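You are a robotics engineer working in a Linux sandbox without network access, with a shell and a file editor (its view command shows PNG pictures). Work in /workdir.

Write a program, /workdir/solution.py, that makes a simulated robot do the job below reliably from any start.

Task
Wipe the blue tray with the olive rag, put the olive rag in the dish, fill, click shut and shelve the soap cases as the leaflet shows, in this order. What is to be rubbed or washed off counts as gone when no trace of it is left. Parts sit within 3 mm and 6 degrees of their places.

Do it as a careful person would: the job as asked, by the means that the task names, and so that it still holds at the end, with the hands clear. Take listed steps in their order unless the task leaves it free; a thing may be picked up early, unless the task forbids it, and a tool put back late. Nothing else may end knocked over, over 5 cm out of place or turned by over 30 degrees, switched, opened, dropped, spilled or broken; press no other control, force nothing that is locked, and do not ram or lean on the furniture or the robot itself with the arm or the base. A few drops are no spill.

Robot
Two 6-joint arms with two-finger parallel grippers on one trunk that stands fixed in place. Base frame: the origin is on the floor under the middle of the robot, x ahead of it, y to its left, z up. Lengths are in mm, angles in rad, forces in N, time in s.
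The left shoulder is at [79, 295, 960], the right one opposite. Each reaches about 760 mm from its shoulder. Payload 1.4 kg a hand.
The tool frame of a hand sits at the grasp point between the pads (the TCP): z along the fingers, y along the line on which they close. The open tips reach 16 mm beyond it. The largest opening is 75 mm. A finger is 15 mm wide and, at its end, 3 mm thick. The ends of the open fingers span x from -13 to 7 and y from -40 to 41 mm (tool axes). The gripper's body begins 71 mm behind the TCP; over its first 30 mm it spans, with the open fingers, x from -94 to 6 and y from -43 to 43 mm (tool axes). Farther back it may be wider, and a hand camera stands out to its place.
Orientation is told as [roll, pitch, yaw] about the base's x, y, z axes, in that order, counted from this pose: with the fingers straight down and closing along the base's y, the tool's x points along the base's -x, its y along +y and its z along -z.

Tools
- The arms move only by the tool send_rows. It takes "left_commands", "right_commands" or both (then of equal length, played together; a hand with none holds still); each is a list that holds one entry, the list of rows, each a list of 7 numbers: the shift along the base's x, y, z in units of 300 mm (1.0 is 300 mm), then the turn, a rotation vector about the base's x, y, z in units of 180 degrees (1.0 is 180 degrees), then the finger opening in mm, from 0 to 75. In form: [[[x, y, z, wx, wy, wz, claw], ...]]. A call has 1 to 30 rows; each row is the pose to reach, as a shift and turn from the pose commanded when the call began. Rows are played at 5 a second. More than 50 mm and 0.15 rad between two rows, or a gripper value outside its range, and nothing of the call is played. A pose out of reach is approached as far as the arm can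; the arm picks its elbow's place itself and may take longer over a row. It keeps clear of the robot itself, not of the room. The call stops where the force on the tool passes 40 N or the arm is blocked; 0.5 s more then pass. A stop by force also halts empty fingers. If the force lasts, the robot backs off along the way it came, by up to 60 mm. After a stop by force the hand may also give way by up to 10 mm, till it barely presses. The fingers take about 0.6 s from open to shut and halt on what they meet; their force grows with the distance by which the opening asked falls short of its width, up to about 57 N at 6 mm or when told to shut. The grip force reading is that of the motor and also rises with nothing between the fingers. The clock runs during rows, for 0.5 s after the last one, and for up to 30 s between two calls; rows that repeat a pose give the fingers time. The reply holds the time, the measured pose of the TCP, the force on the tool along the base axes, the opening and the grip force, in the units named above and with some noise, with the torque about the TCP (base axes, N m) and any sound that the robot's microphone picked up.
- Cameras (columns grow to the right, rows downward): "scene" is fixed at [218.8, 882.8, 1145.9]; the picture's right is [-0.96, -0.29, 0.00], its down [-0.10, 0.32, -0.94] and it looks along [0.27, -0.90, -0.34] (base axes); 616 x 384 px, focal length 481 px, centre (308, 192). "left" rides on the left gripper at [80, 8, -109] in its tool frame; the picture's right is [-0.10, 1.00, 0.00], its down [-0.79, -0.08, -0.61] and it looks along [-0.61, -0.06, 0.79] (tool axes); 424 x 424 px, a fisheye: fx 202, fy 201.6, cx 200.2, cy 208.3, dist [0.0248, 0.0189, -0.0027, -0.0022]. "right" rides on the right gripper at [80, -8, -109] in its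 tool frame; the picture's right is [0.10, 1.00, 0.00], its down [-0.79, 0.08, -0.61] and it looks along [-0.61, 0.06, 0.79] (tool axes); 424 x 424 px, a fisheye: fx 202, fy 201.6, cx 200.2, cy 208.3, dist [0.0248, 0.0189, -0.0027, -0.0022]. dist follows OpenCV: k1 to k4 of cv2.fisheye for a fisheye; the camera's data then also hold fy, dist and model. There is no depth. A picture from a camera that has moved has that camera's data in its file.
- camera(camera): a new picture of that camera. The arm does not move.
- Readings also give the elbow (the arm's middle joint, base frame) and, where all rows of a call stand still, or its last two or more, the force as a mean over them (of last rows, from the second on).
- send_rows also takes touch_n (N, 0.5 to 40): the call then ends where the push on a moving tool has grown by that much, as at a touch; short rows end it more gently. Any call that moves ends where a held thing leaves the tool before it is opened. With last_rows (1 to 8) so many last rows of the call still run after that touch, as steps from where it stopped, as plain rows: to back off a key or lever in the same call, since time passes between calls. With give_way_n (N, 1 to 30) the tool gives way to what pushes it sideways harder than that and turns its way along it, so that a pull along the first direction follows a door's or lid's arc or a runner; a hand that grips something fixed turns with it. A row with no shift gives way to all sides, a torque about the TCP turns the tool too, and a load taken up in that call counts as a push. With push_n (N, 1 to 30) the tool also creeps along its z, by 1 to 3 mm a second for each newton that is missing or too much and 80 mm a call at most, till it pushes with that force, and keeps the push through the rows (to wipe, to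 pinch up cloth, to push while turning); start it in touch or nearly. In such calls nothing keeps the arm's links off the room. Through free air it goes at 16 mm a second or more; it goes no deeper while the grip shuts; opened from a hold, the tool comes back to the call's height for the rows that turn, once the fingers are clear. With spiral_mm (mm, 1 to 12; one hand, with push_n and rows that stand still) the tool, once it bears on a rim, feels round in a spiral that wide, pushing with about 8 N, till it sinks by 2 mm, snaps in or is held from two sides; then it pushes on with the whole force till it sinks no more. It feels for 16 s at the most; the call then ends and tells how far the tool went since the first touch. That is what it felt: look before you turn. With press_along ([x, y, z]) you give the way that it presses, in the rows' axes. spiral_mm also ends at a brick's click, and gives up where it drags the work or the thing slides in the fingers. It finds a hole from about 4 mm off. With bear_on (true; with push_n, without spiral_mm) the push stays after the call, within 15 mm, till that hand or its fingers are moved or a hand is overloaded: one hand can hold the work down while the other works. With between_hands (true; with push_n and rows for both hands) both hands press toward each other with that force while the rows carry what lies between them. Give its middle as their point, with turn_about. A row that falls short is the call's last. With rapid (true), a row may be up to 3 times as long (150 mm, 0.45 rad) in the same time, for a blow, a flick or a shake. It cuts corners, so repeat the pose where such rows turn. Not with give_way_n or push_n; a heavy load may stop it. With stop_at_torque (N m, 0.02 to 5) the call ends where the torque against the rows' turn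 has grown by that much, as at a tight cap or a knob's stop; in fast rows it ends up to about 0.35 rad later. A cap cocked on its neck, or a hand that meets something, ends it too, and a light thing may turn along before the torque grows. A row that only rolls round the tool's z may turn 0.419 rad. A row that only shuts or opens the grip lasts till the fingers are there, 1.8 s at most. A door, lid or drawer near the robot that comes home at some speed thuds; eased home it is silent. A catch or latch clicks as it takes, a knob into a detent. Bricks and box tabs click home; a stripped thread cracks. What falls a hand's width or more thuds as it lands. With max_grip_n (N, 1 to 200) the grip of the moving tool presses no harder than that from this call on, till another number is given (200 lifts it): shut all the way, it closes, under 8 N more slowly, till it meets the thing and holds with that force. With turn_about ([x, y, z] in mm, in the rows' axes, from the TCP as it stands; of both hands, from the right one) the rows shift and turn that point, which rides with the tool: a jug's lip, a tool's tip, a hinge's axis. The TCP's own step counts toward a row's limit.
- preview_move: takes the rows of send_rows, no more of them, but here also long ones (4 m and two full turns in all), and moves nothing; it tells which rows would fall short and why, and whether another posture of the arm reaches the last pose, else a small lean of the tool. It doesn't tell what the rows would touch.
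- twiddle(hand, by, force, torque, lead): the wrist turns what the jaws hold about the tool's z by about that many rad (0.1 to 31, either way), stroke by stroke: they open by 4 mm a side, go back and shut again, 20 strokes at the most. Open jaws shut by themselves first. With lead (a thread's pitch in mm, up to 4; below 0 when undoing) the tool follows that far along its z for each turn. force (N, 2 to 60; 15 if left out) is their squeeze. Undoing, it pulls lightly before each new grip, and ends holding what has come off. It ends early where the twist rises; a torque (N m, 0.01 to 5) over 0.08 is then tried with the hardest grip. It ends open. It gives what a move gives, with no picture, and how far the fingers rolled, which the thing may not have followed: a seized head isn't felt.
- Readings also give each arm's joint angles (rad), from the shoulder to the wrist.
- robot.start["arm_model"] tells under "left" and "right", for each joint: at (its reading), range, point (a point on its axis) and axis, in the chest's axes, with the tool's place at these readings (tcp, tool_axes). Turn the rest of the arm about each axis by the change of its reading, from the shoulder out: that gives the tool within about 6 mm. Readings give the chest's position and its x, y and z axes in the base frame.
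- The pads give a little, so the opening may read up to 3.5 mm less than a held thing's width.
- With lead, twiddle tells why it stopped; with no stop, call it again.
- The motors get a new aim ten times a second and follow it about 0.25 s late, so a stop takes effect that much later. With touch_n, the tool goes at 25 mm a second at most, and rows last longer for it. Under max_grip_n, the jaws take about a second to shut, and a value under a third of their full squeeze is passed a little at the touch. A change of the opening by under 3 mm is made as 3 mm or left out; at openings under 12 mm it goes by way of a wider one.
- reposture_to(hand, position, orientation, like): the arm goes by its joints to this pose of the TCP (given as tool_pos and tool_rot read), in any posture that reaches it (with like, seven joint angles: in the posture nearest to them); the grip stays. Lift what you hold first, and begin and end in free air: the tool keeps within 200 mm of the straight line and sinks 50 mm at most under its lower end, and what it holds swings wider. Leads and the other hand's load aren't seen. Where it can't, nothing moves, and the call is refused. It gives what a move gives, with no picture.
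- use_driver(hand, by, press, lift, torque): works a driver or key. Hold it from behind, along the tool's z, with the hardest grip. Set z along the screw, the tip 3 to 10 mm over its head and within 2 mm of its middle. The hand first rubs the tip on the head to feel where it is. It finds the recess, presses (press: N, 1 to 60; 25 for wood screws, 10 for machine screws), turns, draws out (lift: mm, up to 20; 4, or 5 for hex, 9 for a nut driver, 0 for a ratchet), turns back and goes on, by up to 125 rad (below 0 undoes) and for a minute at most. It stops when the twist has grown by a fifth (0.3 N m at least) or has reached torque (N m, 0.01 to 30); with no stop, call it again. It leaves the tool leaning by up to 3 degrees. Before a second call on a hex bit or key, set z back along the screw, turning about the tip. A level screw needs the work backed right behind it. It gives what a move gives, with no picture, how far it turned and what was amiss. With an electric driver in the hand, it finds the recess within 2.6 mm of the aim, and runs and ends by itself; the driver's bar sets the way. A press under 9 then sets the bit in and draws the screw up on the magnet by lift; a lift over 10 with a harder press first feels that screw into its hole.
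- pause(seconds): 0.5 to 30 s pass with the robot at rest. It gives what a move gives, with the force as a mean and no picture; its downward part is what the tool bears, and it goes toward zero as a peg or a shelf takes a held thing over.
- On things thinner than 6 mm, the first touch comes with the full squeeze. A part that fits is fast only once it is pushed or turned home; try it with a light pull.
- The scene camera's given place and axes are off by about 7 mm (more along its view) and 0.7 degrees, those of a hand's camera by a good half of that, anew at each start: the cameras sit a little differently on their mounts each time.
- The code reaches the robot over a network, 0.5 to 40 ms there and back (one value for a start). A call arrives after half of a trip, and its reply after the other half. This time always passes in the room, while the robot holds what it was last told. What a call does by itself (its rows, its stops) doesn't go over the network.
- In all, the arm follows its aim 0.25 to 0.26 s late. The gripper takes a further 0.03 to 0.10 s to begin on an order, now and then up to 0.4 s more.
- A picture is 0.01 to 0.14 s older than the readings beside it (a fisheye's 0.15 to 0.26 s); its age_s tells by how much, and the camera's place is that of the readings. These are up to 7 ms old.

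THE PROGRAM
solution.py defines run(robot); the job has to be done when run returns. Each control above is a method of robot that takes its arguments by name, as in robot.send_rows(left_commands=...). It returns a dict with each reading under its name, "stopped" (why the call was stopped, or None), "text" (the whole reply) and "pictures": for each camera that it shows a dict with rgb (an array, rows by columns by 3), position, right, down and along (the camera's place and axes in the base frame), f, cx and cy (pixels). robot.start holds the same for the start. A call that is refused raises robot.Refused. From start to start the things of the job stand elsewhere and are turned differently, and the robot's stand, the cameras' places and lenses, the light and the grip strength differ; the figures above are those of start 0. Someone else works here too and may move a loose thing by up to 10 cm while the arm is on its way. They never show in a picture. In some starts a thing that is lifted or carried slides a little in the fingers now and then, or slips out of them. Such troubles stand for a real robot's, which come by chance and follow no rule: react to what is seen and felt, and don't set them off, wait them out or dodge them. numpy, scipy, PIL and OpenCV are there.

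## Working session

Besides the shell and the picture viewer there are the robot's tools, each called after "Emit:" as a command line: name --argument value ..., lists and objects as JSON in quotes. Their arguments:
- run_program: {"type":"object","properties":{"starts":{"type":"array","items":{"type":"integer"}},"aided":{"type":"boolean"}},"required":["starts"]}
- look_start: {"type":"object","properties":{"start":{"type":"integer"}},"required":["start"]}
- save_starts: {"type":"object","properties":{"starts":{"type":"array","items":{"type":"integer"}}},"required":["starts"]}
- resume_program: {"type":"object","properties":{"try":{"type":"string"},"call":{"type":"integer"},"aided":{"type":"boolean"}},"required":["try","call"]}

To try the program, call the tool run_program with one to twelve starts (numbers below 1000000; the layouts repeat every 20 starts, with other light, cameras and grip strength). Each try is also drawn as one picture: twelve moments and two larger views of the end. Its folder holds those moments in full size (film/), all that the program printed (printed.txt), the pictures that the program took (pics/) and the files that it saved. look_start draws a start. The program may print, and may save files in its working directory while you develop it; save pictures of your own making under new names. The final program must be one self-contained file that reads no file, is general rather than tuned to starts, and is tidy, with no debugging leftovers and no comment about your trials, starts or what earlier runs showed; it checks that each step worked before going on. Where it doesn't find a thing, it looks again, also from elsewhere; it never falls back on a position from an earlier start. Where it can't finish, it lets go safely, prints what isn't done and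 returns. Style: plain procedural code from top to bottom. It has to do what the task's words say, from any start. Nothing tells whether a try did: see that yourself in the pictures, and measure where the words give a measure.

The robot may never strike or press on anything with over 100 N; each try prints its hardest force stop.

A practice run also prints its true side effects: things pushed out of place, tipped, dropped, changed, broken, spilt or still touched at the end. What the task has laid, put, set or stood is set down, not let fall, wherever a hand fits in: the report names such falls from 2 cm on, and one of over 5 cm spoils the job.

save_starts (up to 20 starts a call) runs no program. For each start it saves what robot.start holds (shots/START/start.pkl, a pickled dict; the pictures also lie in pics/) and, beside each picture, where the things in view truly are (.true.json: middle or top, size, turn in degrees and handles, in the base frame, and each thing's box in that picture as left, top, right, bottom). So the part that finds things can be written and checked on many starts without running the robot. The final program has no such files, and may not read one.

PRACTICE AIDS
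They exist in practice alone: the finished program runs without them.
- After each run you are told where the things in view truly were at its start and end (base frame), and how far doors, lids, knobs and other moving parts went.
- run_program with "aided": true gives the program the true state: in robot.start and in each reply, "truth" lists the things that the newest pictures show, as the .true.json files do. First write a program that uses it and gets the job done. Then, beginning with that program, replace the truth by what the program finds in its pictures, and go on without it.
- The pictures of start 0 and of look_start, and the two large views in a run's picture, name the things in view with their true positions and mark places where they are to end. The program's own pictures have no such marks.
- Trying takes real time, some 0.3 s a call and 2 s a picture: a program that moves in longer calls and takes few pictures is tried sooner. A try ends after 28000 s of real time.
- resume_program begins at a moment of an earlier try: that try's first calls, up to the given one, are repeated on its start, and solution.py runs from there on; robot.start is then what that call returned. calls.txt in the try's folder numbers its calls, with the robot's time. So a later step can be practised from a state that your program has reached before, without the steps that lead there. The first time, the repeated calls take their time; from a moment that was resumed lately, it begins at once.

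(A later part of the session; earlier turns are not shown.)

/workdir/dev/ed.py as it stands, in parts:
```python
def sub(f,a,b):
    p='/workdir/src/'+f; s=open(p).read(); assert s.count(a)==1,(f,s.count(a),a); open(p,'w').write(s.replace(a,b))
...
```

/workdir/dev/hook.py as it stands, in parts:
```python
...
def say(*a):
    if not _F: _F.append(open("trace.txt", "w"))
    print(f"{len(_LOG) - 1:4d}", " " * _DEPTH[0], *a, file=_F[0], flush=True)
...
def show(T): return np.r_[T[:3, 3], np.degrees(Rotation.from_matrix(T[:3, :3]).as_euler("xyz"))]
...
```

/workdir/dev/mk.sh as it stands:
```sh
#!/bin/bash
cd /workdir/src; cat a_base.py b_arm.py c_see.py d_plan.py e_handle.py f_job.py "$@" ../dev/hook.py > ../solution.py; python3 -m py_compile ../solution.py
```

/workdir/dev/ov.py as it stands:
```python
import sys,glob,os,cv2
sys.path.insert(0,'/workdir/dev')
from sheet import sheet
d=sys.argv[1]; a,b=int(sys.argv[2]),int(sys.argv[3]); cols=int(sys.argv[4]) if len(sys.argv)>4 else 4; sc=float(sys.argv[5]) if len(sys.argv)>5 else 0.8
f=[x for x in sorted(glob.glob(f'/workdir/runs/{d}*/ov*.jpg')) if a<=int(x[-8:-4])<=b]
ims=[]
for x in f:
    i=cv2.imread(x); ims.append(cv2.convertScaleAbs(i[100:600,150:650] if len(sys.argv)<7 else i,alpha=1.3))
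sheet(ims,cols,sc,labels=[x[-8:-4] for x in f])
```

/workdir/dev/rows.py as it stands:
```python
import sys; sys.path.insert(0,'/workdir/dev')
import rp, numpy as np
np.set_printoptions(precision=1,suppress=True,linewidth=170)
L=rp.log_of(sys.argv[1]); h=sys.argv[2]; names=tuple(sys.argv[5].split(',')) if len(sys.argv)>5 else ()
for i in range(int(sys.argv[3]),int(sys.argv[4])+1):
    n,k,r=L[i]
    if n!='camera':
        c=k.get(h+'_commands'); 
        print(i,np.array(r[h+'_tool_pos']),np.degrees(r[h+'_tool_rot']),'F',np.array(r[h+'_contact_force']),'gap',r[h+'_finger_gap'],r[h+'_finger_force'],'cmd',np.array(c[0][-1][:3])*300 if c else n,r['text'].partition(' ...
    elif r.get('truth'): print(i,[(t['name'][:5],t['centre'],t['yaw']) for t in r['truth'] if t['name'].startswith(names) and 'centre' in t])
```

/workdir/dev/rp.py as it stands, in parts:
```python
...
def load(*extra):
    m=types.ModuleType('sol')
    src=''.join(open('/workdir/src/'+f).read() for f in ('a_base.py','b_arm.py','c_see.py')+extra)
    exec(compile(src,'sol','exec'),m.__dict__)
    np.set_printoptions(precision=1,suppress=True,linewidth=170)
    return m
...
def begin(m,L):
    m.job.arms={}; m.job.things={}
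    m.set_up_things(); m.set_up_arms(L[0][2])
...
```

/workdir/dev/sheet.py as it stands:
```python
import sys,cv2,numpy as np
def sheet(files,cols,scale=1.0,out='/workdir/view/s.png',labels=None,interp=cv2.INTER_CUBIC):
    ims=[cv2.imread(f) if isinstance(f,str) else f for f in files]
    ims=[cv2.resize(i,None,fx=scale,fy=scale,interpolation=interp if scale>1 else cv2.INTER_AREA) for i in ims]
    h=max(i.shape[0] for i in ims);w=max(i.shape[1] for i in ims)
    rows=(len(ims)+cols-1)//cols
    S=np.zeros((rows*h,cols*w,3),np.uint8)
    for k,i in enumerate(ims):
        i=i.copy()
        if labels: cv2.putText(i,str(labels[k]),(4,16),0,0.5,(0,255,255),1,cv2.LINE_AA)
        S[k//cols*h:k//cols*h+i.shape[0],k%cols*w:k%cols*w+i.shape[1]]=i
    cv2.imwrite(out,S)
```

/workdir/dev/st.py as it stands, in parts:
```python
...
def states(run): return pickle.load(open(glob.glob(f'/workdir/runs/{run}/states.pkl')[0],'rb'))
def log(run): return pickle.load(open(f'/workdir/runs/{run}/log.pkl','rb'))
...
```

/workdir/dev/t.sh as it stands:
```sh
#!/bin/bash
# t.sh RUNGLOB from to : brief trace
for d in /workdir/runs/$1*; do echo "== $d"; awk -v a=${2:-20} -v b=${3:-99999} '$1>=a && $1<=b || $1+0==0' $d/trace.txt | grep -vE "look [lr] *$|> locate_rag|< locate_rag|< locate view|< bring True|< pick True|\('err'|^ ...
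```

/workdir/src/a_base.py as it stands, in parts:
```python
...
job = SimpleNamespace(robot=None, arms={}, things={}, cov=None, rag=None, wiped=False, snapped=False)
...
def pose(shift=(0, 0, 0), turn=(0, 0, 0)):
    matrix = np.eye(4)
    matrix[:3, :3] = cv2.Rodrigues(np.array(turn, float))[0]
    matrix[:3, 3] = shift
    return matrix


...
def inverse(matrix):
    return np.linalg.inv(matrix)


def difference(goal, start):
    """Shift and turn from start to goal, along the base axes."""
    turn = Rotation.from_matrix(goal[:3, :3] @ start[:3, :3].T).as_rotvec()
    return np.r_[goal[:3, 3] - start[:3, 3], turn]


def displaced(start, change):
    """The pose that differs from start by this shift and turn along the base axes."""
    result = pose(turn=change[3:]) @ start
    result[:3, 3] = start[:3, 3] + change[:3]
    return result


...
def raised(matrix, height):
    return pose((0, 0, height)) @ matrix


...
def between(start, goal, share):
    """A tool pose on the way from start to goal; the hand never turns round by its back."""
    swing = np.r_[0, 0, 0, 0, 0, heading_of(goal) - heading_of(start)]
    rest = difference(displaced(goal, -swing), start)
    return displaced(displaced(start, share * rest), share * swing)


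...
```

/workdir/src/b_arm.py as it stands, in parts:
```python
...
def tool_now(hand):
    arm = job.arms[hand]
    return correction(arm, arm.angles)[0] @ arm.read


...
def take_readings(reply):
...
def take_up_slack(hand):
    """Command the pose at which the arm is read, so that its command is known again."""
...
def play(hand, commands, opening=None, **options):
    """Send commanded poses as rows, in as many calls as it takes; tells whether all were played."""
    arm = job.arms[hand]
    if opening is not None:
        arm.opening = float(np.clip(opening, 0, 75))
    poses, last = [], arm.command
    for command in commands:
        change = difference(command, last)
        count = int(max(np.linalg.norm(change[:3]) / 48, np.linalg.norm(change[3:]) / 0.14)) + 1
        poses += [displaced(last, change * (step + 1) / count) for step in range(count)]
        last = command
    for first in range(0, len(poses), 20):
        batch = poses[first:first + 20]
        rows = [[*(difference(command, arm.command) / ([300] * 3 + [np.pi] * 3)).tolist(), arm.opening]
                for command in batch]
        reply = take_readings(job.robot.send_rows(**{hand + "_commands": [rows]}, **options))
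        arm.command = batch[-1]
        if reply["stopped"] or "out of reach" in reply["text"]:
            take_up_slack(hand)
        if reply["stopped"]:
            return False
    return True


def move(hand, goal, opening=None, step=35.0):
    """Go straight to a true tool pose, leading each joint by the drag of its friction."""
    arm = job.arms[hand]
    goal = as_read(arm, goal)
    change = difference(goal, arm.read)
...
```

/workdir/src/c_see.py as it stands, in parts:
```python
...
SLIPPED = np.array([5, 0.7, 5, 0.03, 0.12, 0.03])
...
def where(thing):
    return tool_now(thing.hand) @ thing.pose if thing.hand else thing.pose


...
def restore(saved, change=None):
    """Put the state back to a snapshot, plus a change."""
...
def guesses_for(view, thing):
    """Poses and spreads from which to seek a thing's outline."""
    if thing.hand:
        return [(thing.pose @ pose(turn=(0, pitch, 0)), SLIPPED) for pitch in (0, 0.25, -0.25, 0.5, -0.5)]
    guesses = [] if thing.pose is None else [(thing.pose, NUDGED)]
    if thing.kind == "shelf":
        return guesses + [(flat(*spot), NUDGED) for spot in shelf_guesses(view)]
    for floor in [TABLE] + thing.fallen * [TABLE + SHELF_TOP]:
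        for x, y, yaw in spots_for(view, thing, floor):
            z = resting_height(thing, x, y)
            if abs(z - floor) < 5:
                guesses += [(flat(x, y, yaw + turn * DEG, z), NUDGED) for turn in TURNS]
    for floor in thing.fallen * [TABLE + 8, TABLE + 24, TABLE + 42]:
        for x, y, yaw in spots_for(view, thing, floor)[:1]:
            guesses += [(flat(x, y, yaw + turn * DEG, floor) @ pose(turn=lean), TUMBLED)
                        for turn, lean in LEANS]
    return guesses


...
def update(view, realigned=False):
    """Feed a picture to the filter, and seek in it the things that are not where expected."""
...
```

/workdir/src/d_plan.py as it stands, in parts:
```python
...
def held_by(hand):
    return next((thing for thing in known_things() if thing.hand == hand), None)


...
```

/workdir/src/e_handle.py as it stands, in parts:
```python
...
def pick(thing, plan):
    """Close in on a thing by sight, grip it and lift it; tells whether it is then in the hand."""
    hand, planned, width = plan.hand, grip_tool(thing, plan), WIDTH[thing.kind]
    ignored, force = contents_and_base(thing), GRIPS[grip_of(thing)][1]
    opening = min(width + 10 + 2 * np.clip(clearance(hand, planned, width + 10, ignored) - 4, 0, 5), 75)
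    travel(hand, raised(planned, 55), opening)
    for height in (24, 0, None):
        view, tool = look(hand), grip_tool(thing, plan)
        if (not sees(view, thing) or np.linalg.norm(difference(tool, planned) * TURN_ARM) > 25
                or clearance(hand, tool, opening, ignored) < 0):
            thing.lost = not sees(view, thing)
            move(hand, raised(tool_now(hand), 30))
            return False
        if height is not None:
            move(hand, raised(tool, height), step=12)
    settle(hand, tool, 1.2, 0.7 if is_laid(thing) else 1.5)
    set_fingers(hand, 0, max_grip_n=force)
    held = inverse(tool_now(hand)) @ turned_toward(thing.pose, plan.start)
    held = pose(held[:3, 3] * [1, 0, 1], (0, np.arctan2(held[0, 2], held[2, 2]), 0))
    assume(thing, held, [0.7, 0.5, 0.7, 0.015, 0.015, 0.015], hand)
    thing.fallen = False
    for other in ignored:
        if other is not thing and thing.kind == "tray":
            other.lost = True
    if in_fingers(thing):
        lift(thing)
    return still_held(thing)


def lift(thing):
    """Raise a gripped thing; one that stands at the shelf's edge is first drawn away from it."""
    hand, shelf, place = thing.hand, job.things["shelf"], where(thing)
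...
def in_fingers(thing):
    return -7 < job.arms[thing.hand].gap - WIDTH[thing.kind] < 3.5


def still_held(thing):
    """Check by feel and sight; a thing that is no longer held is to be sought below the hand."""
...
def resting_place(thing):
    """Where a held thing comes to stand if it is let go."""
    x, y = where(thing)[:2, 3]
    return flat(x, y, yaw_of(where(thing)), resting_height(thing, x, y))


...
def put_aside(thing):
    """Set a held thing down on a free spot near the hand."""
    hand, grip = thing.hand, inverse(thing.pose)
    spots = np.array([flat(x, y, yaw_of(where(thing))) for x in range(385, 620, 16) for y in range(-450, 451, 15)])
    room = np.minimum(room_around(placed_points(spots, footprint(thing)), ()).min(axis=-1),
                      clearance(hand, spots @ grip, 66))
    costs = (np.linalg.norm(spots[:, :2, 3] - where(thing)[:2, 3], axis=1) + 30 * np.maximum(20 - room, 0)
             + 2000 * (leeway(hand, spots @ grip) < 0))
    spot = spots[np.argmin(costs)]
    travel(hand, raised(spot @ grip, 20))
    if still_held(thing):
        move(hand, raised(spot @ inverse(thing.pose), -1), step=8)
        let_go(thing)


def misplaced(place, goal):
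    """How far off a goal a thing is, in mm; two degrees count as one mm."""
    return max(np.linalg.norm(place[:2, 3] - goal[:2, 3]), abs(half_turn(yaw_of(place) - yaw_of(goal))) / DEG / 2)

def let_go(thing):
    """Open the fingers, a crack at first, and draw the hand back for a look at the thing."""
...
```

```bash
cd /workdir/dev; cat > fr4.py <<'E'
import pickle,numpy as np,sys
sys.path.insert(0,'/workdir/dev'); import rp
m=rp.load()
f=lambda v:' '.join(f'{x:5.1f}' for x in v)
for run in ('021_start8','020_start17','021_start16','020_start13','020_start19'):
    L=pickle.load(open(f'/workdir/runs/{run}/log.pkl','rb')); rp.begin(m,L)
    for i,(n,k,r) in enumerate(L[1:],1):
        if n=='camera': continue
        prev={h:a.read for h,a in m.job.arms.items()}
        m.take_readings(r)
        if n=='reposture_to': m.job.arms[k['hand']].command=prev[k['hand']]
        if n!='send_rows': continue
        for h,a in m.job.arms.items():
            c=k.get(h+'_commands')
            if c: a.command=m.displaced(a.command,np.array(c[0])[-1,:6]*([300]*3+[np.pi]*3))
            elif r['stopped']: print(run,i,'idle',h,'command - read',f(m.difference(a.command,a.read)*[1,1,1,1e3,1e3,1e3]))
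E
python3 fr4.py; cd ..; for r in runs/01[4-9]_* runs/02*; do grep -H "look" $r/trace.txt | grep -E "LOST|JUMP" | awk -v r=$r '{print}' | grep -E "^[^ ]* *[0-9]+ {5,}" | cut -c6-150 | head -400 > /tmp/j.txt; done; python3 - <<'E'
import pickle,glob,numpy as np
for p in sorted(glob.glob('/workdir/runs/01[4-9]_*/states.pkl')+glob.glob('/workdir/runs/02*/states.pkl')):
    S=pickle.load(open(p,'rb'))
    for s in S:
        arms,ths,cov,w=pickle.loads(s[6])
        for n,(T,h,k) in s[4].items():
            if h and ths[n]['hand']:
                before=s[3]@ths[n]['pose']; d=T[:3,3]-before[:3,3]; sh=s[5].get(n,-1)
                if np.linalg.norm(d)>2.5 or sh<0.6: print(p[14:25],s[0],n,h[0],np.round(d,1),'share',round(sh,2),'gap',arms[h]['gap'])
E
```

```text
021_start8 176 idle right command - read   0.9  -2.6   0.4  -2.4   3.6   4.4
020_start17 202 idle right command - read  -0.3  -2.5   0.6   1.2  10.4   1.5
020_start17 227 idle right command - read  -0.2  -2.4   0.6   1.2  10.4   1.5
021_start16 120 idle left command - read  -2.8   0.5   1.0   8.5   4.2   5.3
020_start13 221 idle left command - read   1.4   1.9   1.3   0.5   6.1   2.7
020_start19 501 idle left command - read   1.4   3.0   4.5   2.0 -19.3  -1.6
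014_start1/ 485 pink tray l [-0.4 -0.2 -3.6] share 0.88 gap 55.8
016_start2/ 327 purple soap r [-2.  -1.4  2.5] share 0.78 gap 37.4
016_start2/ 1076 pink tray r [-5.3 -0.6  1.8] share 0.71 gap 55.8
016_start2/ 1118 pink tray r [-5.  -0.7  2.2] share 0.77 gap 55.8
016_start4/ 622 pink tray l [-1.1 -0.5  0.5] share 0.57 gap 55.7
016_start4/ 668 pink tray l [-0.5 -0.   0.6] share 0.58 gap 55.8
016_start4/ 675 pink tray l [-0.6 -0.1 -0.1] share 0.55 gap 55.8
016_start4/ 768 pink tray l [-3.8 -0.   1.7] share 0.63 gap 55.8
016_start4/ 775 pink tray l [-0.1 -0.1  0. ] share 0.56 gap 55.8
016_start6/ 311 purple soap r [-1.6 -1.5  3.8] share 0.8 gap 37.1
016_start6/ 938 pink tray r [-0.1 -0.  -0.1] share 0.59 gap 55.7
016_start6/ 971 pink tray r [ 0.  -0.1  0.4] share 0.56 gap 55.7
016_start6/ 1046 pink tray r [-3.9  0.2  2.2] share 0.75 gap 55.7
016_start6/ 1150 pink tray r [-0.2  0.   0.1] share 0.57 gap 55.7
016_start8/ 286 purple soap r [-0.3  0.3 -3.6] share 1.0 gap 37.1
016_start9/ 239 purple soap r [0.7 1.1 7.2] share 0.8 gap 37.4
016_start9/ 249 purple soap r [-2.  -4.1 -5.5] share 1.0 gap 37.4
018_start11 280 purple soap r [-1.6 -2.2  1.4] share 0.94 gap 37.4
019_start18 128 white soap r [-1.7  0.6 -5.9] share 0.96 gap 37.2
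019_start18 304 purple soap r [-0.5 -0.  -4.4] share 1.0 gap 37.2
020_start17 325 purple soap r [ -0.   -0.1 -14.3] share 1.0 gap 37.4
020_start17 337 purple soap r [ 0.  -0.   0.1] share 0.42 gap 37.4
020_start17 347 purple soap r [-0.1  0.  -0.2] share 0.58 gap 37.4
020_start17 357 purple soap r [-0.2  0.1  0.3] share 0.5 gap 37.4
020_start17 367 purple soap r [-0.2 -0.  -0.3] share 0.48 gap 37.4
020_start17 446 lid 1 r [ 1.1 -0.5 -4.7] share 0.99 gap 55.7
020_start17 501 lid 1 r [ 3.4 -0.9 -0. ] share 1.0 gap 55.7
020_start17 581 lid 1 r [ 2.6 -0.4 -0.2] share 1.0 gap 55.7
020_start17 824 lid 1 r [ 3.  -0.6 -0.5] share 1.0 gap 55.7
020_start17 894 lid 1 r [ 2.5 -0.6  0.2] share 1.0 gap 55.7
020_start17 984 lid 1 r [ 3.6 -1.  -0.7] share 1.0 gap 55.7
020_start19 133 white soap r [-3.6 -1.2 -1. ] share 0.87 gap 37.6
020_start19 153 white soap r [3.6 1.3 1.3] share 0.84 gap 37.6
020_start19 506 lid 2 r [0. 0. 0.] share -1 gap 55.7
020_start19 510 lid 2 r [ 2.   0.3 10.7] share 0.74 gap 55.7
020_start19 514 lid 2 r [-0.2  0.   4.2] share 0.97 gap 55.7
020_start3/ 146 white soap r [-4.   1.  -4.3] share 0.84 gap 37.3
020_start3/ 158 white soap r [-0. -0.  0.] share -1 gap 37.3
021_start10 116 white soap r [-3.3 -0.8 -2.3] share 0.71 gap 37.4
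021_start10 124 white soap r [0.7 0.1 4.3] share 1.0 gap 37.4
021_start17 63 blue tray r [ 0.9  0.2 -5.4] share 0.99 gap 55.4
021_start17 262 green tray r [-0.2  0.4 -4.1] share 0.99 gap 55.4
021_start7/ 359 purple soap r [-1.2  0.5  6.2] share 1.0 gap 37.2
021_start8/ 545 lid 2 r [-0.7  0.1 -6.1] share 0.97 gap 55.4
021_start8/ 661 blue tray l [ -0.2   0.  -20.5] share 0.99 gap 55.0
021_start8/ 703 blue tray l [ 0.3  0.1 -6.7] share 0.95 gap 55.8
021_start8/ 747 pink tray l [-0.3  0.4 -2.9] share 0.91 gap 55.8
021_start8/ 1058 green tray r [0. 0. 0.] share -1 gap 55.8
021_start8/ 1061 green tray r [0. 0. 0.] share -1 gap 55.8
021_start8/ 1064 green tray r [0. 0. 0.] share -1 gap 55.8
021_start8/ 1067 green tray r [0. 0. 0.] share -1 gap 55.8
021_start8/ 1077 green tray r [0. 0. 0.] share -1 gap 55.8
021_start8/ 1087 green tray r [0. 0. 0.] share -1 gap 55.8
021_start8/ 1097 green tray r [0. 0. 0.] share -1 gap 55.8grep: runs/015_start2/trace.txt: No such file or directory
```

```bash
cd /workdir; cp -r src src_bak5; python3 - <<'E'
import sys; sys.path.insert(0,'dev')
from ed import *
sub('b_arm.py','''        if reply["stopped"] or "out of reach" in reply["text"]:
            take_up_slack(hand)
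        if reply["stopped"]:
            return False
''','''        if reply["stopped"]:
            # A stop sets the commands of both arms to their readings.
            for each in job.arms.values():
                each.command = each.read
        if reply["stopped"] or "out of reach" in reply["text"]:
            take_up_slack(hand)
        if reply["stopped"]:
            return False
''')
sub('c_see.py','''        return [(thing.pose @ pose(turn=(0, pitch, 0)), SLIPPED) for pitch in (0, 0.25, -0.25, 0.5, -0.5)]
''','''        return [(thing.pose @ pose((0, 0, slide), (0, pitch, 0)), SLIPPED)
                for pitch in (0, 0.25, -0.25, 0.5, -0.5) for slide in (0, -8, -16, -24, 8)]
''')
E
cat dev/ed.py | head -20; cd dev; cat > t1.py <<'E'
from st import *
import time
m=rp.load('d_plan.py','e_handle.py','f_job.py')
for run,calls in (('021_start8',(1058,661)),('020_start17',(325,337)),('020_start3',(158,)),('020_start19',(506,))):
    L=log(run); S=states(run)
    for s in S:
        if s[0] in calls:
            v=restore(m,L,s); t=m.held_by(s[1]); b=m.where(t); t0=time.time(); m.update(v)
            print(run,s[0],t.name,m.difference(m.where(t),b)*[1,1,1,57,57,57],v.shares.get(t.name),t.lost,round(time.time()-t0,1), m.where(t)[2,3])
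E
python3 t1.py
```

```text
def sub(f,a,b):
    p='/workdir/src/'+f; s=open(p).read(); assert s.count(a)==1,(f,s.count(a),a); open(p,'w').write(s.replace(a,b))
def func(f,name,text):
    """replace top-level def name by text"""
    import re
    p='/workdir/src/'+f; s=open(p).read(); a=s.index('def '+name+'(')
    m=re.search(r'\n\n\n(?=\S)',s[a:]); b=a+m.start() if m else len(s.rstrip('\n'))
    open(p,'w').write(s[:a]+text.strip('\n')+s[b:] if text else s[:a]+s[b+3:])
021_start8 661 blue tray [ -0.8  -0.3 -21.1  -0.1  -0.6   0.4] 0.9940119760479041 False 0.4 740.2778905485407
021_start8 1058 green tray [ -2.5  -0.4 -16.3  -0.3  -0.5   0.2] 0.8920454545454546 False 0.4 777.0627148933257
020_start17 325 purple soap [ -0.   -0.1 -14.3  -0.4  -0.3  -0.5] 1.0 False 0.2 741.6973405410315
020_start17 337 purple soap [ 0.   0.1  0.2  0.1  0.4 -0.2] 0.4230769230769231 False 1.6 742.9732991664673
020_start3 158 white soap [-0.2  0.2 -0.3 -0.1 -0.1  0. ] None False 0.1 743.719316294489
020_start19 506 lid 2 [ 0.3 -0.1 14.3  0.3  0.1 -0. ] 0.9338842975206612 False 0.6 773.8820594182234
```

```bash
cd /workdir; python3 - <<'E'
import sys; sys.path.insert(0,'dev')
from ed import *
sub('e_handle.py','''    if in_fingers(thing):
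        lift(thing)
    return still_held(thing)
''','''    if in_fingers(thing):
        lift(thing)
    if still_held(thing) and (thing.lost or (inverse(held) @ thing.pose)[2, 3] < -7):
        # It has slid too far to be carried safely.
        stand_at(thing, resting_place(thing))
    return thing.hand is not None
''')
sub('e_handle.py','''    if still_held(thing):
        move(hand, raised(spot @ inverse(thing.pose), -1), step=8)
        let_go(thing)
''','''    if still_held(thing):
        stand_at(thing, spot)


def stand_at(thing, spot):
    move(thing.hand, raised(spot @ inverse(thing.pose), -1), step=8)
    let_go(thing)
''')
E
cat > dev/chaos.py <<'E'


# ================================================================ chaos (dev)
_RNG = []
_LEFT = {"lid": 3, "case": 3, "tray": 1, "soap": 2, "rag": 2}
def _chance(kind, p):
    if not _RNG: _RNG.append(np.random.default_rng(int(abs(job.robot.start["left_tool_pos"][0] * 1000 + job.robot.start["left_contact_force"][0] * 10)) + globals().get("SEED", 0)))
    if _LEFT[kind] > 0 and _RNG[0].random() < p:
        _LEFT[kind] -= 1; return True
_move0 = move
def move(hand, goal, opening=None, step=35.0):
    arm, thing, now = job.arms[hand], held_by(hand), tool_now(hand)
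    kind = thing.kind if thing else "rag" if arm.opening == 0 else None
    if kind and arm.gap > 1.5 and opening is None:
        far = np.linalg.norm((goal - now)[:2, 3]) > 50; up = goal[2, 3] - now[2, 3] > 15
        if (far or up) and _chance(kind, 0.3 if far else 0.08):
            share = _RNG[0].uniform(0.2, 1)
            _move0(hand, between(now, goal, share), None, step)
            say("CHAOS drop", kind, thing and thing.name, show(where(thing) if thing else tool_now(hand)))
            play(hand, [arm.command] * 3, min(arm.gap + (8 if thing else 30), 75)); play(hand, [arm.command] * 3, 0)
            return False
    return _move0(hand, goal, opening, step)
E
dev/mk.sh ../dev/chaos.py
```

```text
(no output)
```

Emit:
run_program --starts '[26,31,39,22]' --aided true

```text
start 26: the program ran to its end; ended at 1496 s after 1041 calls; force stops 0; side effects: none; picture: runs/022_start26/film.png
truly, at the start (base frame, mm): olive rag middle [482.0, 317.0, 745.0], its own corners [[556.0, 386.0, 742.0], [533.0, 240.0, 745.0], [499.0, 238.0, 741.0], [541.0, 376.0, 756.0]], 54% lying open; blue tray middle [472.0, -85.0, 748.0], turned -65.0 degrees; dish top [643.0, 232.0, 744.0], turned -89.0 degrees; white guest soap middle [598.0, -428.0, 750.0], turned -98.0 degrees; pink tray middle [444.0, 50.0, 748.0], turned -72.0 degrees; yellow guest soap middle [490.0, -389.0, 750.0], turned -140.0 degrees; green tray middle [451.0, 187.0, 748.0], turned -80.0 degrees; purple guest soap middle [673.0, -324.0, 750.0], turned -81.0 degrees; patterned lid middle [460.0, -188.0, 752.0], turned -74.0 degrees; patterned lid middle [427.0, -283.0, 752.0], turned -93.0 degrees; patterned lid middle [372.0, -376.0, 752.0], turned -86.0 degrees;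 enamel dish middle [643.0, 232.0, 754.0], turned -89.0 degrees
truly, at the end (base frame, mm): olive rag middle [644.0, 231.0, 752.0], its own corners [[723.0, 277.0, 756.0], [696.0, 171.0, 751.0], [661.0, 165.0, 750.0], [707.0, 274.0, 755.0]], 47% lying open; blue tray middle [389.0, -88.0, 748.0], turned -132.0 degrees; dish top [643.0, 232.0, 744.0], turned -89.0 degrees; white guest soap middle [393.0, -89.0, 753.0], turned -131.0 degrees; pink tray middle [444.0, 51.0, 748.0], turned -72.0 degrees; yellow guest soap middle [445.0, 51.0, 753.0], turned -72.0 degrees; green tray middle [389.0, 127.0, 748.0], turned -61.0 degrees; purple guest soap middle [390.0, 128.0, 753.0], turned -60.0 degrees; patterned lid middle [399.0, -97.0, 764.0], turned -132.0 degrees; patterned lid middle [421.0, -282.0, 752.0], turned -92.0 degrees; patterned lid middle [372.0, -376.0, 752.0], turned -86.0 degrees; enamel dish middle [643.0, 232.0, 754.0], turned -89.0 degrees
Stopped: the soap doesn't lie in the middle of the blue tray. Not done: click the blue case shut; click the pink case shut; click the green case shut; shelve the blue case; shelve the pink case; shelve the green case; check the result.

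start 31: the program ran to its end; ended at 1266 s after 1061 calls; force stops 0; side effects: none; picture: runs/022_start31/film.png
truly, at the start (base frame, mm): olive rag middle [466.0, 374.0, 745.0], its own corners [[536.0, 447.0, 742.0], [521.0, 300.0, 745.0], [488.0, 296.0, 741.0], [521.0, 437.0, 756.0]], 54% lying open; blue tray middle [469.0, 32.0, 748.0], turned -98.0 degrees; dish top [656.0, 344.0, 744.0], turned -105.0 degrees; white guest soap middle [606.0, -340.0, 750.0], turned -74.0 degrees; pink tray middle [424.0, 138.0, 748.0], turned -94.0 degrees; yellow guest soap middle [522.0, -405.0, 750.0], turned -90.0 degrees; green tray middle [417.0, 234.0, 748.0], turned -62.0 degrees; purple guest soap middle [605.0, -268.0, 750.0], turned -93.0 degrees; patterned lid middle [404.0, -132.0, 752.0], turned -99.0 degrees; patterned lid middle [385.0, -220.0, 752.0], turned -88.0 degrees; patterned lid middle [494.0, -227.0, 752.0], turned -102.0 degrees
truly, at the end (base frame, mm): olive rag middle [652.0, 346.0, 753.0], its own corners [[731.0, 398.0, 746.0], [696.0, 273.0, 748.0], [677.0, 276.0, 747.0], [710.0, 398.0, 757.0]], 47% lying open; blue tray middle [617.0, 101.0, 784.0], turned -93.0 degrees; dish top [656.0, 344.0, 744.0], turned -105.0 degrees; pink tray middle [614.0, -5.0, 784.0], turned -91.0 degrees; green tray middle [609.0, -111.0, 784.0], turned -91.0 degrees; patterned lid middle [617.0, 101.0, 798.0], turned -92.0 degrees; patterned lid middle [609.0, -111.0, 798.0], turned -91.0 degrees; patterned lid middle [614.0, -5.0, 798.0], turned -92.0 degrees; enamel dish middle [656.0, 344.0, 754.0], turned -105.0 degrees
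The job is done.

start 39: the program ran to its end; ended at 1139 s after 952 calls; force stops 0; side effects: none; picture: runs/022_start39/film.png
truly, at the start (base frame, mm): olive rag middle [419.0, 381.0, 745.0], its own corners [[486.0, 457.0, 742.0], [476.0, 309.0, 745.0], [443.0, 304.0, 741.0], [472.0, 446.0, 756.0]], 54% lying open; blue tray middle [379.0, -17.0, 748.0], turned -74.0 degrees; dish top [586.0, 330.0, 744.0], turned -90.0 degrees; white guest soap middle [505.0, -255.0, 750.0], turned -52.0 degrees; pink tray middle [403.0, 137.0, 748.0], turned -79.0 degrees; yellow guest soap middle [512.0, -427.0, 750.0], turned -63.0 degrees; green tray middle [406.0, 247.0, 748.0], turned -63.0 degrees; purple guest soap middle [647.0, -212.0, 750.0], turned -83.0 degrees; patterned lid middle [428.0, -113.0, 752.0], turned -107.0 degrees; patterned lid middle [383.0, -207.0, 752.0], turned -91.0 degrees; patterned lid middle [360.0, -318.0, 752.0], turned -102.0 degrees; enamel dish middle [586.0, 330.0, 754.0], turned -90.0 degrees
truly, at the end (base frame, mm): olive rag middle [570.0, 311.0, 755.0], its own corners [[662.0, 317.0, 745.0], [594.0, 357.0, 745.0], [592.0, 295.0, 745.0], [643.0, 321.0, 764.0]], 36% lying open; blue tray middle [578.0, 112.0, 784.0], turned -90.0 degrees; dish top [586.0, 329.0, 744.0], turned -90.0 degrees; pink tray middle [579.0, 7.0, 784.0], turned -90.0 degrees; green tray middle [577.0, -99.0, 784.0], turned -90.0 degrees; patterned lid middle [578.0, 112.0, 798.0], turned -90.0 degrees; patterned lid middle [579.0, 7.0, 798.0], turned -90.0 degrees; patterned lid middle [577.0, -99.0, 798.0], turned -90.0 degrees; enamel dish middle [586.0, 329.0, 754.0], turned -90.0 degrees
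The job is done.

start 22: the program ran to its end; ended at 612 s after 370 calls; force stops 2, the hardest at 40 N; side effects: none; picture: runs/022_start22/film.png
truly, at the start (base frame, mm): olive rag middle [440.0, 357.0, 745.0], its own corners [[508.0, 432.0, 742.0], [497.0, 285.0, 745.0], [464.0, 280.0, 741.0], [493.0, 422.0, 756.0]], 54% lying open; blue tray middle [415.0, -54.0, 748.0], turned -85.0 degrees; dish top [642.0, 324.0, 744.0], turned -75.0 degrees; white guest soap middle [512.0, -326.0, 750.0], turned -62.0 degrees; pink tray middle [432.0, 107.0, 748.0], turned -103.0 degrees; yellow guest soap middle [603.0, -386.0, 750.0], turned -119.0 degrees; green tray middle [394.0, 195.0, 748.0], turned -94.0 degrees; purple guest soap middle [712.0, -242.0, 750.0], turned -111.0 degrees; patterned lid middle [536.0, -226.0, 752.0], turned -107.0 degrees; patterned lid middle [412.0, -191.0, 752.0], turned -102.0 degrees; patterned lid middle [401.0, -355.0, 752.0], turned -110.0 degrees
truly, at the end (base frame, mm): olive rag middle [627.0, 310.0, 764.0], its own corners [[688.0, 362.0, 752.0], [658.0, 313.0, 745.0], [659.0, 253.0, 745.0], [673.0, 363.0, 782.0]], 36% lying open; blue tray middle [588.0, -52.0, 748.0], turned -102.0 degrees; dish top [642.0, 324.0, 744.0], turned -75.0 degrees; white guest soap middle [512.0, -326.0, 750.0], turned -62.0 degrees; pink tray middle [432.0, 106.0, 748.0], turned -102.0 degrees; yellow guest soap middle [603.0, -386.0, 750.0], turned -119.0 degrees; green tray middle [625.0, 333.0, 752.0], turned -56.0 degrees; purple guest soap middle [712.0, -242.0, 750.0], turned -111.0 degrees; patterned lid middle [536.0, -226.0, 752.0], turned -107.0 degrees; patterned lid middle [412.0, -191.0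, 752.0], turned -102.0 degrees; patterned lid middle [401.0, -355.0, 752.0], turned -110.0 degrees; enamel dish middle [642.0, 324.0, 754.0], turned -75.0 degrees
Stopped: the blue tray can't be found. Not done: wipe the blue tray; put the olive rag in the dish; fill the blue case; fill the pink case; fill the green case; click the blue case shut; click the pink case shut; click the green case shut; shelve the blue case; shelve the pink case; shelve the green case; check the result.
```

```bash
cd /workdir; dev/t.sh 022_start22 0 400 | grep -v "^.\{5\} *look . *$" | cut -c1-230 | head -130
```

```text
== /workdir/runs/022_start22
 10 look l white:0.71 JUMP white soap:[-1.5 6.8 -0. 0. 0. 0.4]
 18 look r JUMP white soap:[ 18.3 -86.7 0. -0. 0. 47.5]
 28 > locate dish
 38 shelf [598.9 -19.3 740. -0. -0. -0.7] 
 38 > wipe_tray
 44 > stage blue tray
 44 > take_rag
 58 > bring_rag_over blue tray
 59 CHAOS drop rag None [ 425.2 188.9 863. -179.7 -0.1 165.1]
 64 < bring_rag_over False
 64 > take_rag
 78 > bring_rag_over blue tray
 82 look l pinkt:0.58 lid2:0.58 LOST green tray 
 86 look l bluet:0.65 LOST green tray 
 86 < bring_rag_over True
 86 > rub blue tray
 105 > residue blue tray
 110 look r LOST blue tray,green tray 
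 110 > locate blue tray
 113 look r LOST blue tray,green tray 
 116 look r LOST blue tray,green tray 
 119 look r LOST blue tray,green tray 
 122 look r pinkt:0.78 LOST blue tray,green tray 
 125 look r LOST blue tray,green tray 
 128 look r LOST green tray JUMP blue tray:[138.2 4.8 0. -0. -0. -25.1]
 131 look r LOST green tray 
 134 look r LOST green tray 
 134 < residue 1504
 134 > bring_rag_over blue tray
 140 look l lid3:0.74 LOST green tray 
 144 look l lid3:0.69 lid2:0.50 LOST green tray 
 144 < bring_rag_over True
 144 > rub blue tray
 156 REPLY send_rows stopped in row 5 (left hand): the force on the tool passed its limit at 40 N (the readings are from after the stop); the commanded pose is now the measured one ['stopped
 163 > residue blue tray
 168 look r LOST green tray 
 171 look r LOST green tray 
 174 look r LOST green tray 
 174 < residue 1481
 174 > bring_rag_over blue tray
 177 CHAOS drop rag None [ 477. 168.2 887. -179.7 14. 162.6]
 182 < bring_rag_over False
 182 > take_rag
 185 look l lid3:0.66 LOST green tray 
 188 look l lid3:0.64 LOST green tray 
 191 look l LOST green tray JUMP blue tray:[-20. 12.7 11.6 12.2 19.3 -71.2]
 196 > bring_rag_over blue tray
 200 look l bluet:0.60 lid3:0.67 LOST green tray JUMP blue tray:[-7.4 -1.4 2.1 0.9 0.8 -0.8]
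 205 look l bluet:0.53 lid3:0.68 white:0.79 lid2:0.54 LOST green tray 
 205 < bring_rag_over True
 205 > rub blue tray
 224 > residue blue tray
 229 look r bluet:0.49 LOST green tray JUMP blue tray:[ 2.2 3.6 -0.1 0. -0. -7.7]
 232 look r bluet:0.48 LOST green tray 
 235 look r bluet:0.55 LOST green tray 
 235 < residue 1514
 235 > bring_rag_over blue tray
 241 look l bluet:0.66 lid1:0.68 lid3:0.69 LOST green tray 
 245 look l bluet:0.63 lid3:0.71 white:0.76 lid2:0.57 LOST green tray 
 245 < bring_rag_over True
 245 > rub blue tray
 246 REPLY send_rows None ["left hand out of reach, approached as far as the arm can: row 3 (row 3: the arm can't take that pose from this posture; short by 5.0 mm and 0.07 rad)"] [1.2, -0.9
 250 REPLY send_rows None ['heard: thud'] [1.4, -0.6, 29.3] [-1.3, 1.1, -0.4]
 254 REPLY send_rows stopped in row 3 (left hand): the force on the tool passed its limit at 40 N (the readings are from after the stop); the commanded pose is now the measured one ['stopped
 268 > residue blue tray
 273 look r bluet:0.46 LOST green tray 
 276 look r bluet:0.49 LOST green tray 
 279 look r bluet:0.54 LOST green tray 
 279 < residue inf
 279 > bring_rag_over blue tray
 285 look l bluet:0.71 lid1:0.77 lid3:0.73 LOST green tray JUMP blue tray:[-1.5 -3.7 0. 0. -0. 9.2]
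 289 look l bluet:0.53 lid3:0.69 lid2:0.57 LOST green tray 
 289 < bring_rag_over True
 289 > rub blue tray
 308 > residue blue tray
 313 look r LOST blue tray,green tray 
 313 > locate blue tray
 316 look r LOST blue tray,green tray 
 319 look r LOST blue tray,green tray 
 322 look r LOST blue tray,green tray 
 325 look r LOST blue tray,green tray 
 328 look r LOST blue tray,green tray 
 331 look r LOST blue tray,green tray 
 334 look r LOST blue tray,green tray 
 337 look r LOST blue tray,green tray 
 340 look r LOST blue tray,green tray 
 343 look r LOST blue tray,green tray 
 346 look r LOST blue tray,green tray 
 349 look r lid3:0.76 LOST blue tray,green tray 
 352 look r LOST blue tray,green tray 
 355 look r LOST blue tray,green tray 
 359 look l LOST blue tray,green tray 
 362 look l LOST blue tray,green tray 
 362 > clear_hands
 362 > lay_rag_in dish
 370 cpu 131.914519676
 370 shelf [597.7 -19.6 740. -0. -0. -0.8] 
```

View /workdir/runs/022_start22/film.png

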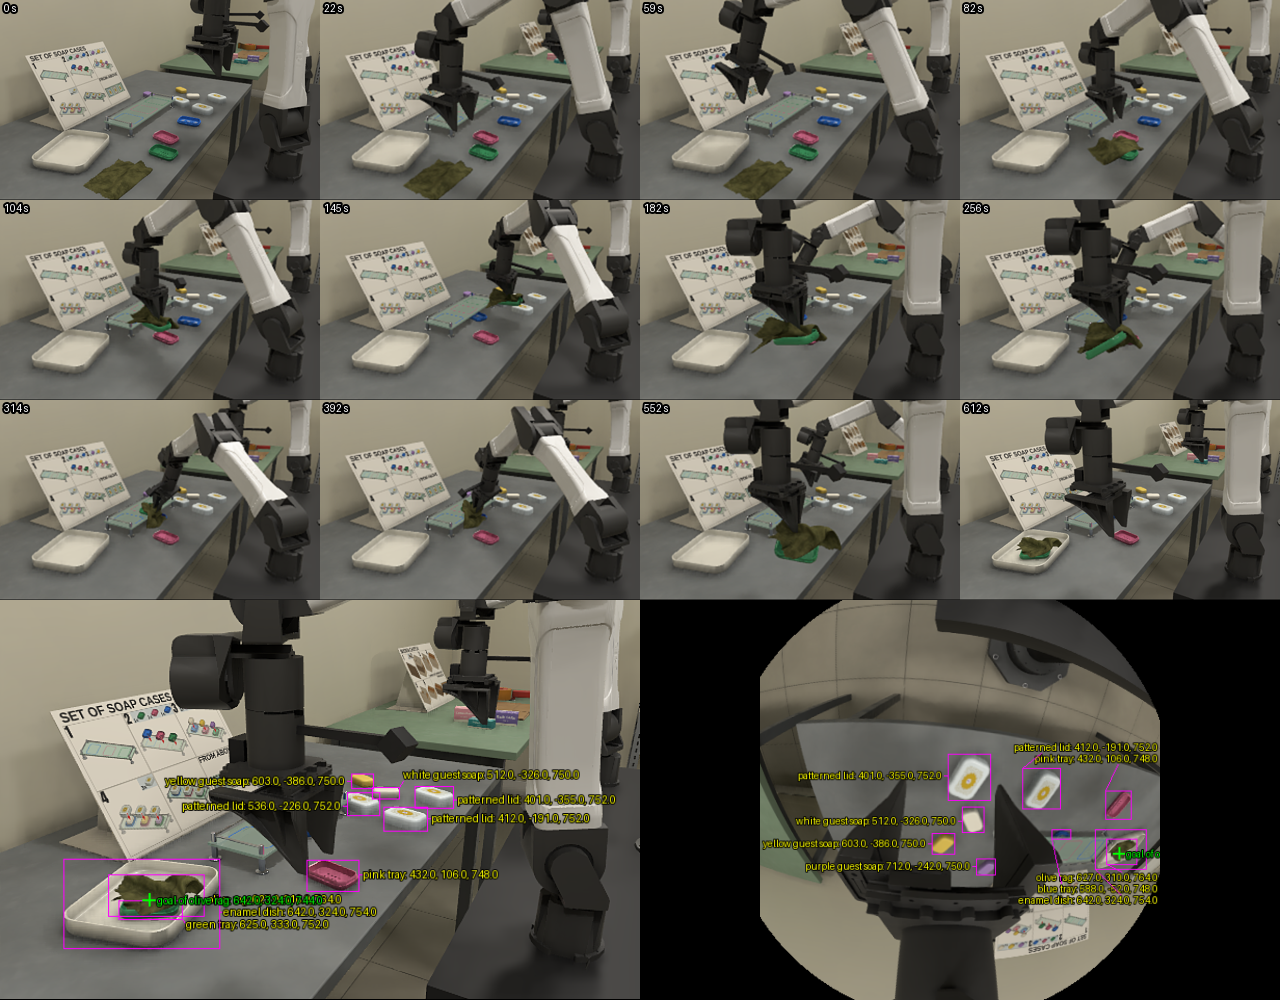

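```bash
cd /workdir; python3 dev/ov.py 022_start22 64 90 3 0.6 1; cd dev; python3 rows.py 022_start22 left 52 104 green,olive | cut -c1-200 | grep -v "pause" | head -48; cd ..; dev/t.sh 022_start26 0 1100 | grep -v "^.\{5\} *look . *$" | grep -E "CHAOS|pick|REPLY|click|drag|free_spot|soap_offset [0-9i]|put_aside|press" | cut -c1-200 | head -70
```

```text
 35 > pick blue tray [right tilt 10 x -2 cost 0 head 26>-45]
 82 CHAOS drop rag None [ 476.7 320.1 786.3 -180. -0. -177.2]
 158 < soap_offset inf
 158 > pick white soap [right tilt 20 x -3 cost 13 head -8>-41]
 202 < soap_offset 1.73
 202 < soap_offset inf
 202 > pick yellow soap [right tilt 15 x -3 cost 5 head -50>18]
 217 CHAOS drop soap yellow soap [ 486.8 -387.7 761. -0.8 0.1 -50. ]
 228 < soap_offset inf
 228 > pick yellow soap [right tilt 15 x -3 cost 5 head -45>18]
 244 CHAOS drop soap yellow soap [ 464.1 -284.3 776.6 -0.9 0.5 -30.9]
 255 < soap_offset inf
 255 > move_to_free_spot yellow soap 
 255 > drag yellow soap
 269 < soap_offset inf
 269 > pick yellow soap [right tilt 15 x -3 cost 5 head -90>18]
 315 < soap_offset 0.85
 315 < soap_offset inf
 315 > pick green tray [left tilt 10 x -2 cost 0 head 11>30]
 331 CHAOS drop tray green tray [426.8 170.4 764. 0.8 0.6 16.6]
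 342 > pick green tray [left tilt 10 x -2 cost 0 head 18>30]
 372 > pick purple soap [right tilt 35 x -6 cost 25 head 9>30]
 424 < soap_offset 2.51
 424 > pick purple soap [left tilt 10 x -2 cost 0 head 31>30]
 463 < soap_offset 1.80
 463 > click_shut blue
 468 < soap_offset 1.94
 468 > pick lid 1 [right tilt 10 x -2 cost 0 head 17>-41]
 482 > press_home lid 1 [right tilt 10 x -2 cost 0 head 17>-41] blue tray
 483 CHAOS drop lid lid 1 [ 371.7 -155.7 777.1 -0.6 0.5 -24.2]
 497 < soap_offset 1.76
 497 > pick lid 1 [right tilt 10 x -2 cost 0 head -37>-40]
 519 > press_home lid 1 [right tilt 10 x -2 cost 0 head -37>-40] blue tray
 524 CHAOS drop lid lid 1 [375.5 -97.5 779.3 -0.1 0.2 -40.1]
 539 < soap_offset inf
 564 > move_to_free_spot white soap 
 564 > drag white soap
 613 > move_to_free_spot white soap 
 613 > drag white soap
 636 > move_to_free_spot white soap 
 636 > pick white soap [right tilt 10 x -2 cost 0 head -5>30]
 641 < pick False
 649 > move_to_free_spot white soap 
 649 > pick white soap [right tilt 10 x -2 cost 0 head -5>60]
 654 < pick False
 654 > move_to_free_spot white soap 
 654 > pick white soap [right tilt 10 x -2 cost 0 head -48>15]
 658 < pick False
 661 < soap_offset inf
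 661 > pick white soap [right tilt 10 x -2 cost 0 head 11>-42]
 665 < pick False
 665 > move_to_free_spot white soap 
 665 > pick white soap [right tilt 10 x -2 cost 0 head -50>-45]
 669 < pick False
 669 > move_to_free_spot white soap 
 669 > pick white soap [right tilt 10 x -2 cost 0 head 13>45]
 673 < pick False
 673 > move_to_free_spot white soap 
 673 > pick white soap [right tilt 10 x -2 cost 0 head -4>45]
 677 < pick False
 686 > move_to_free_spot white soap 
 686 > pick white soap [right tilt 10 x -2 cost 0 head 4>60]
 692 < pick False
 705 < soap_offset inf
 705 > pick white soap [right tilt 10 x -2 cost 0 head 4>-43]
 709 < pick False
 709 > move_to_free_spot white soap 
 709 > pick white soap [right tilt 10 x -2 cost 0 head -0>15]
 716 < pick False
 716 > move_to_free_spot white soap Traceback (most recent call last):
  File "/workdir/dev/rows.py", line 10, in <module>
    elif r.get('truth'): print(i,[(t['name'][:5],t['centre'],t['yaw']) for t in r['truth'] if t['name'].startswith(names) and 'centre' in t])
                                                             ~^^^^^^^
KeyError: 'yaw'
```

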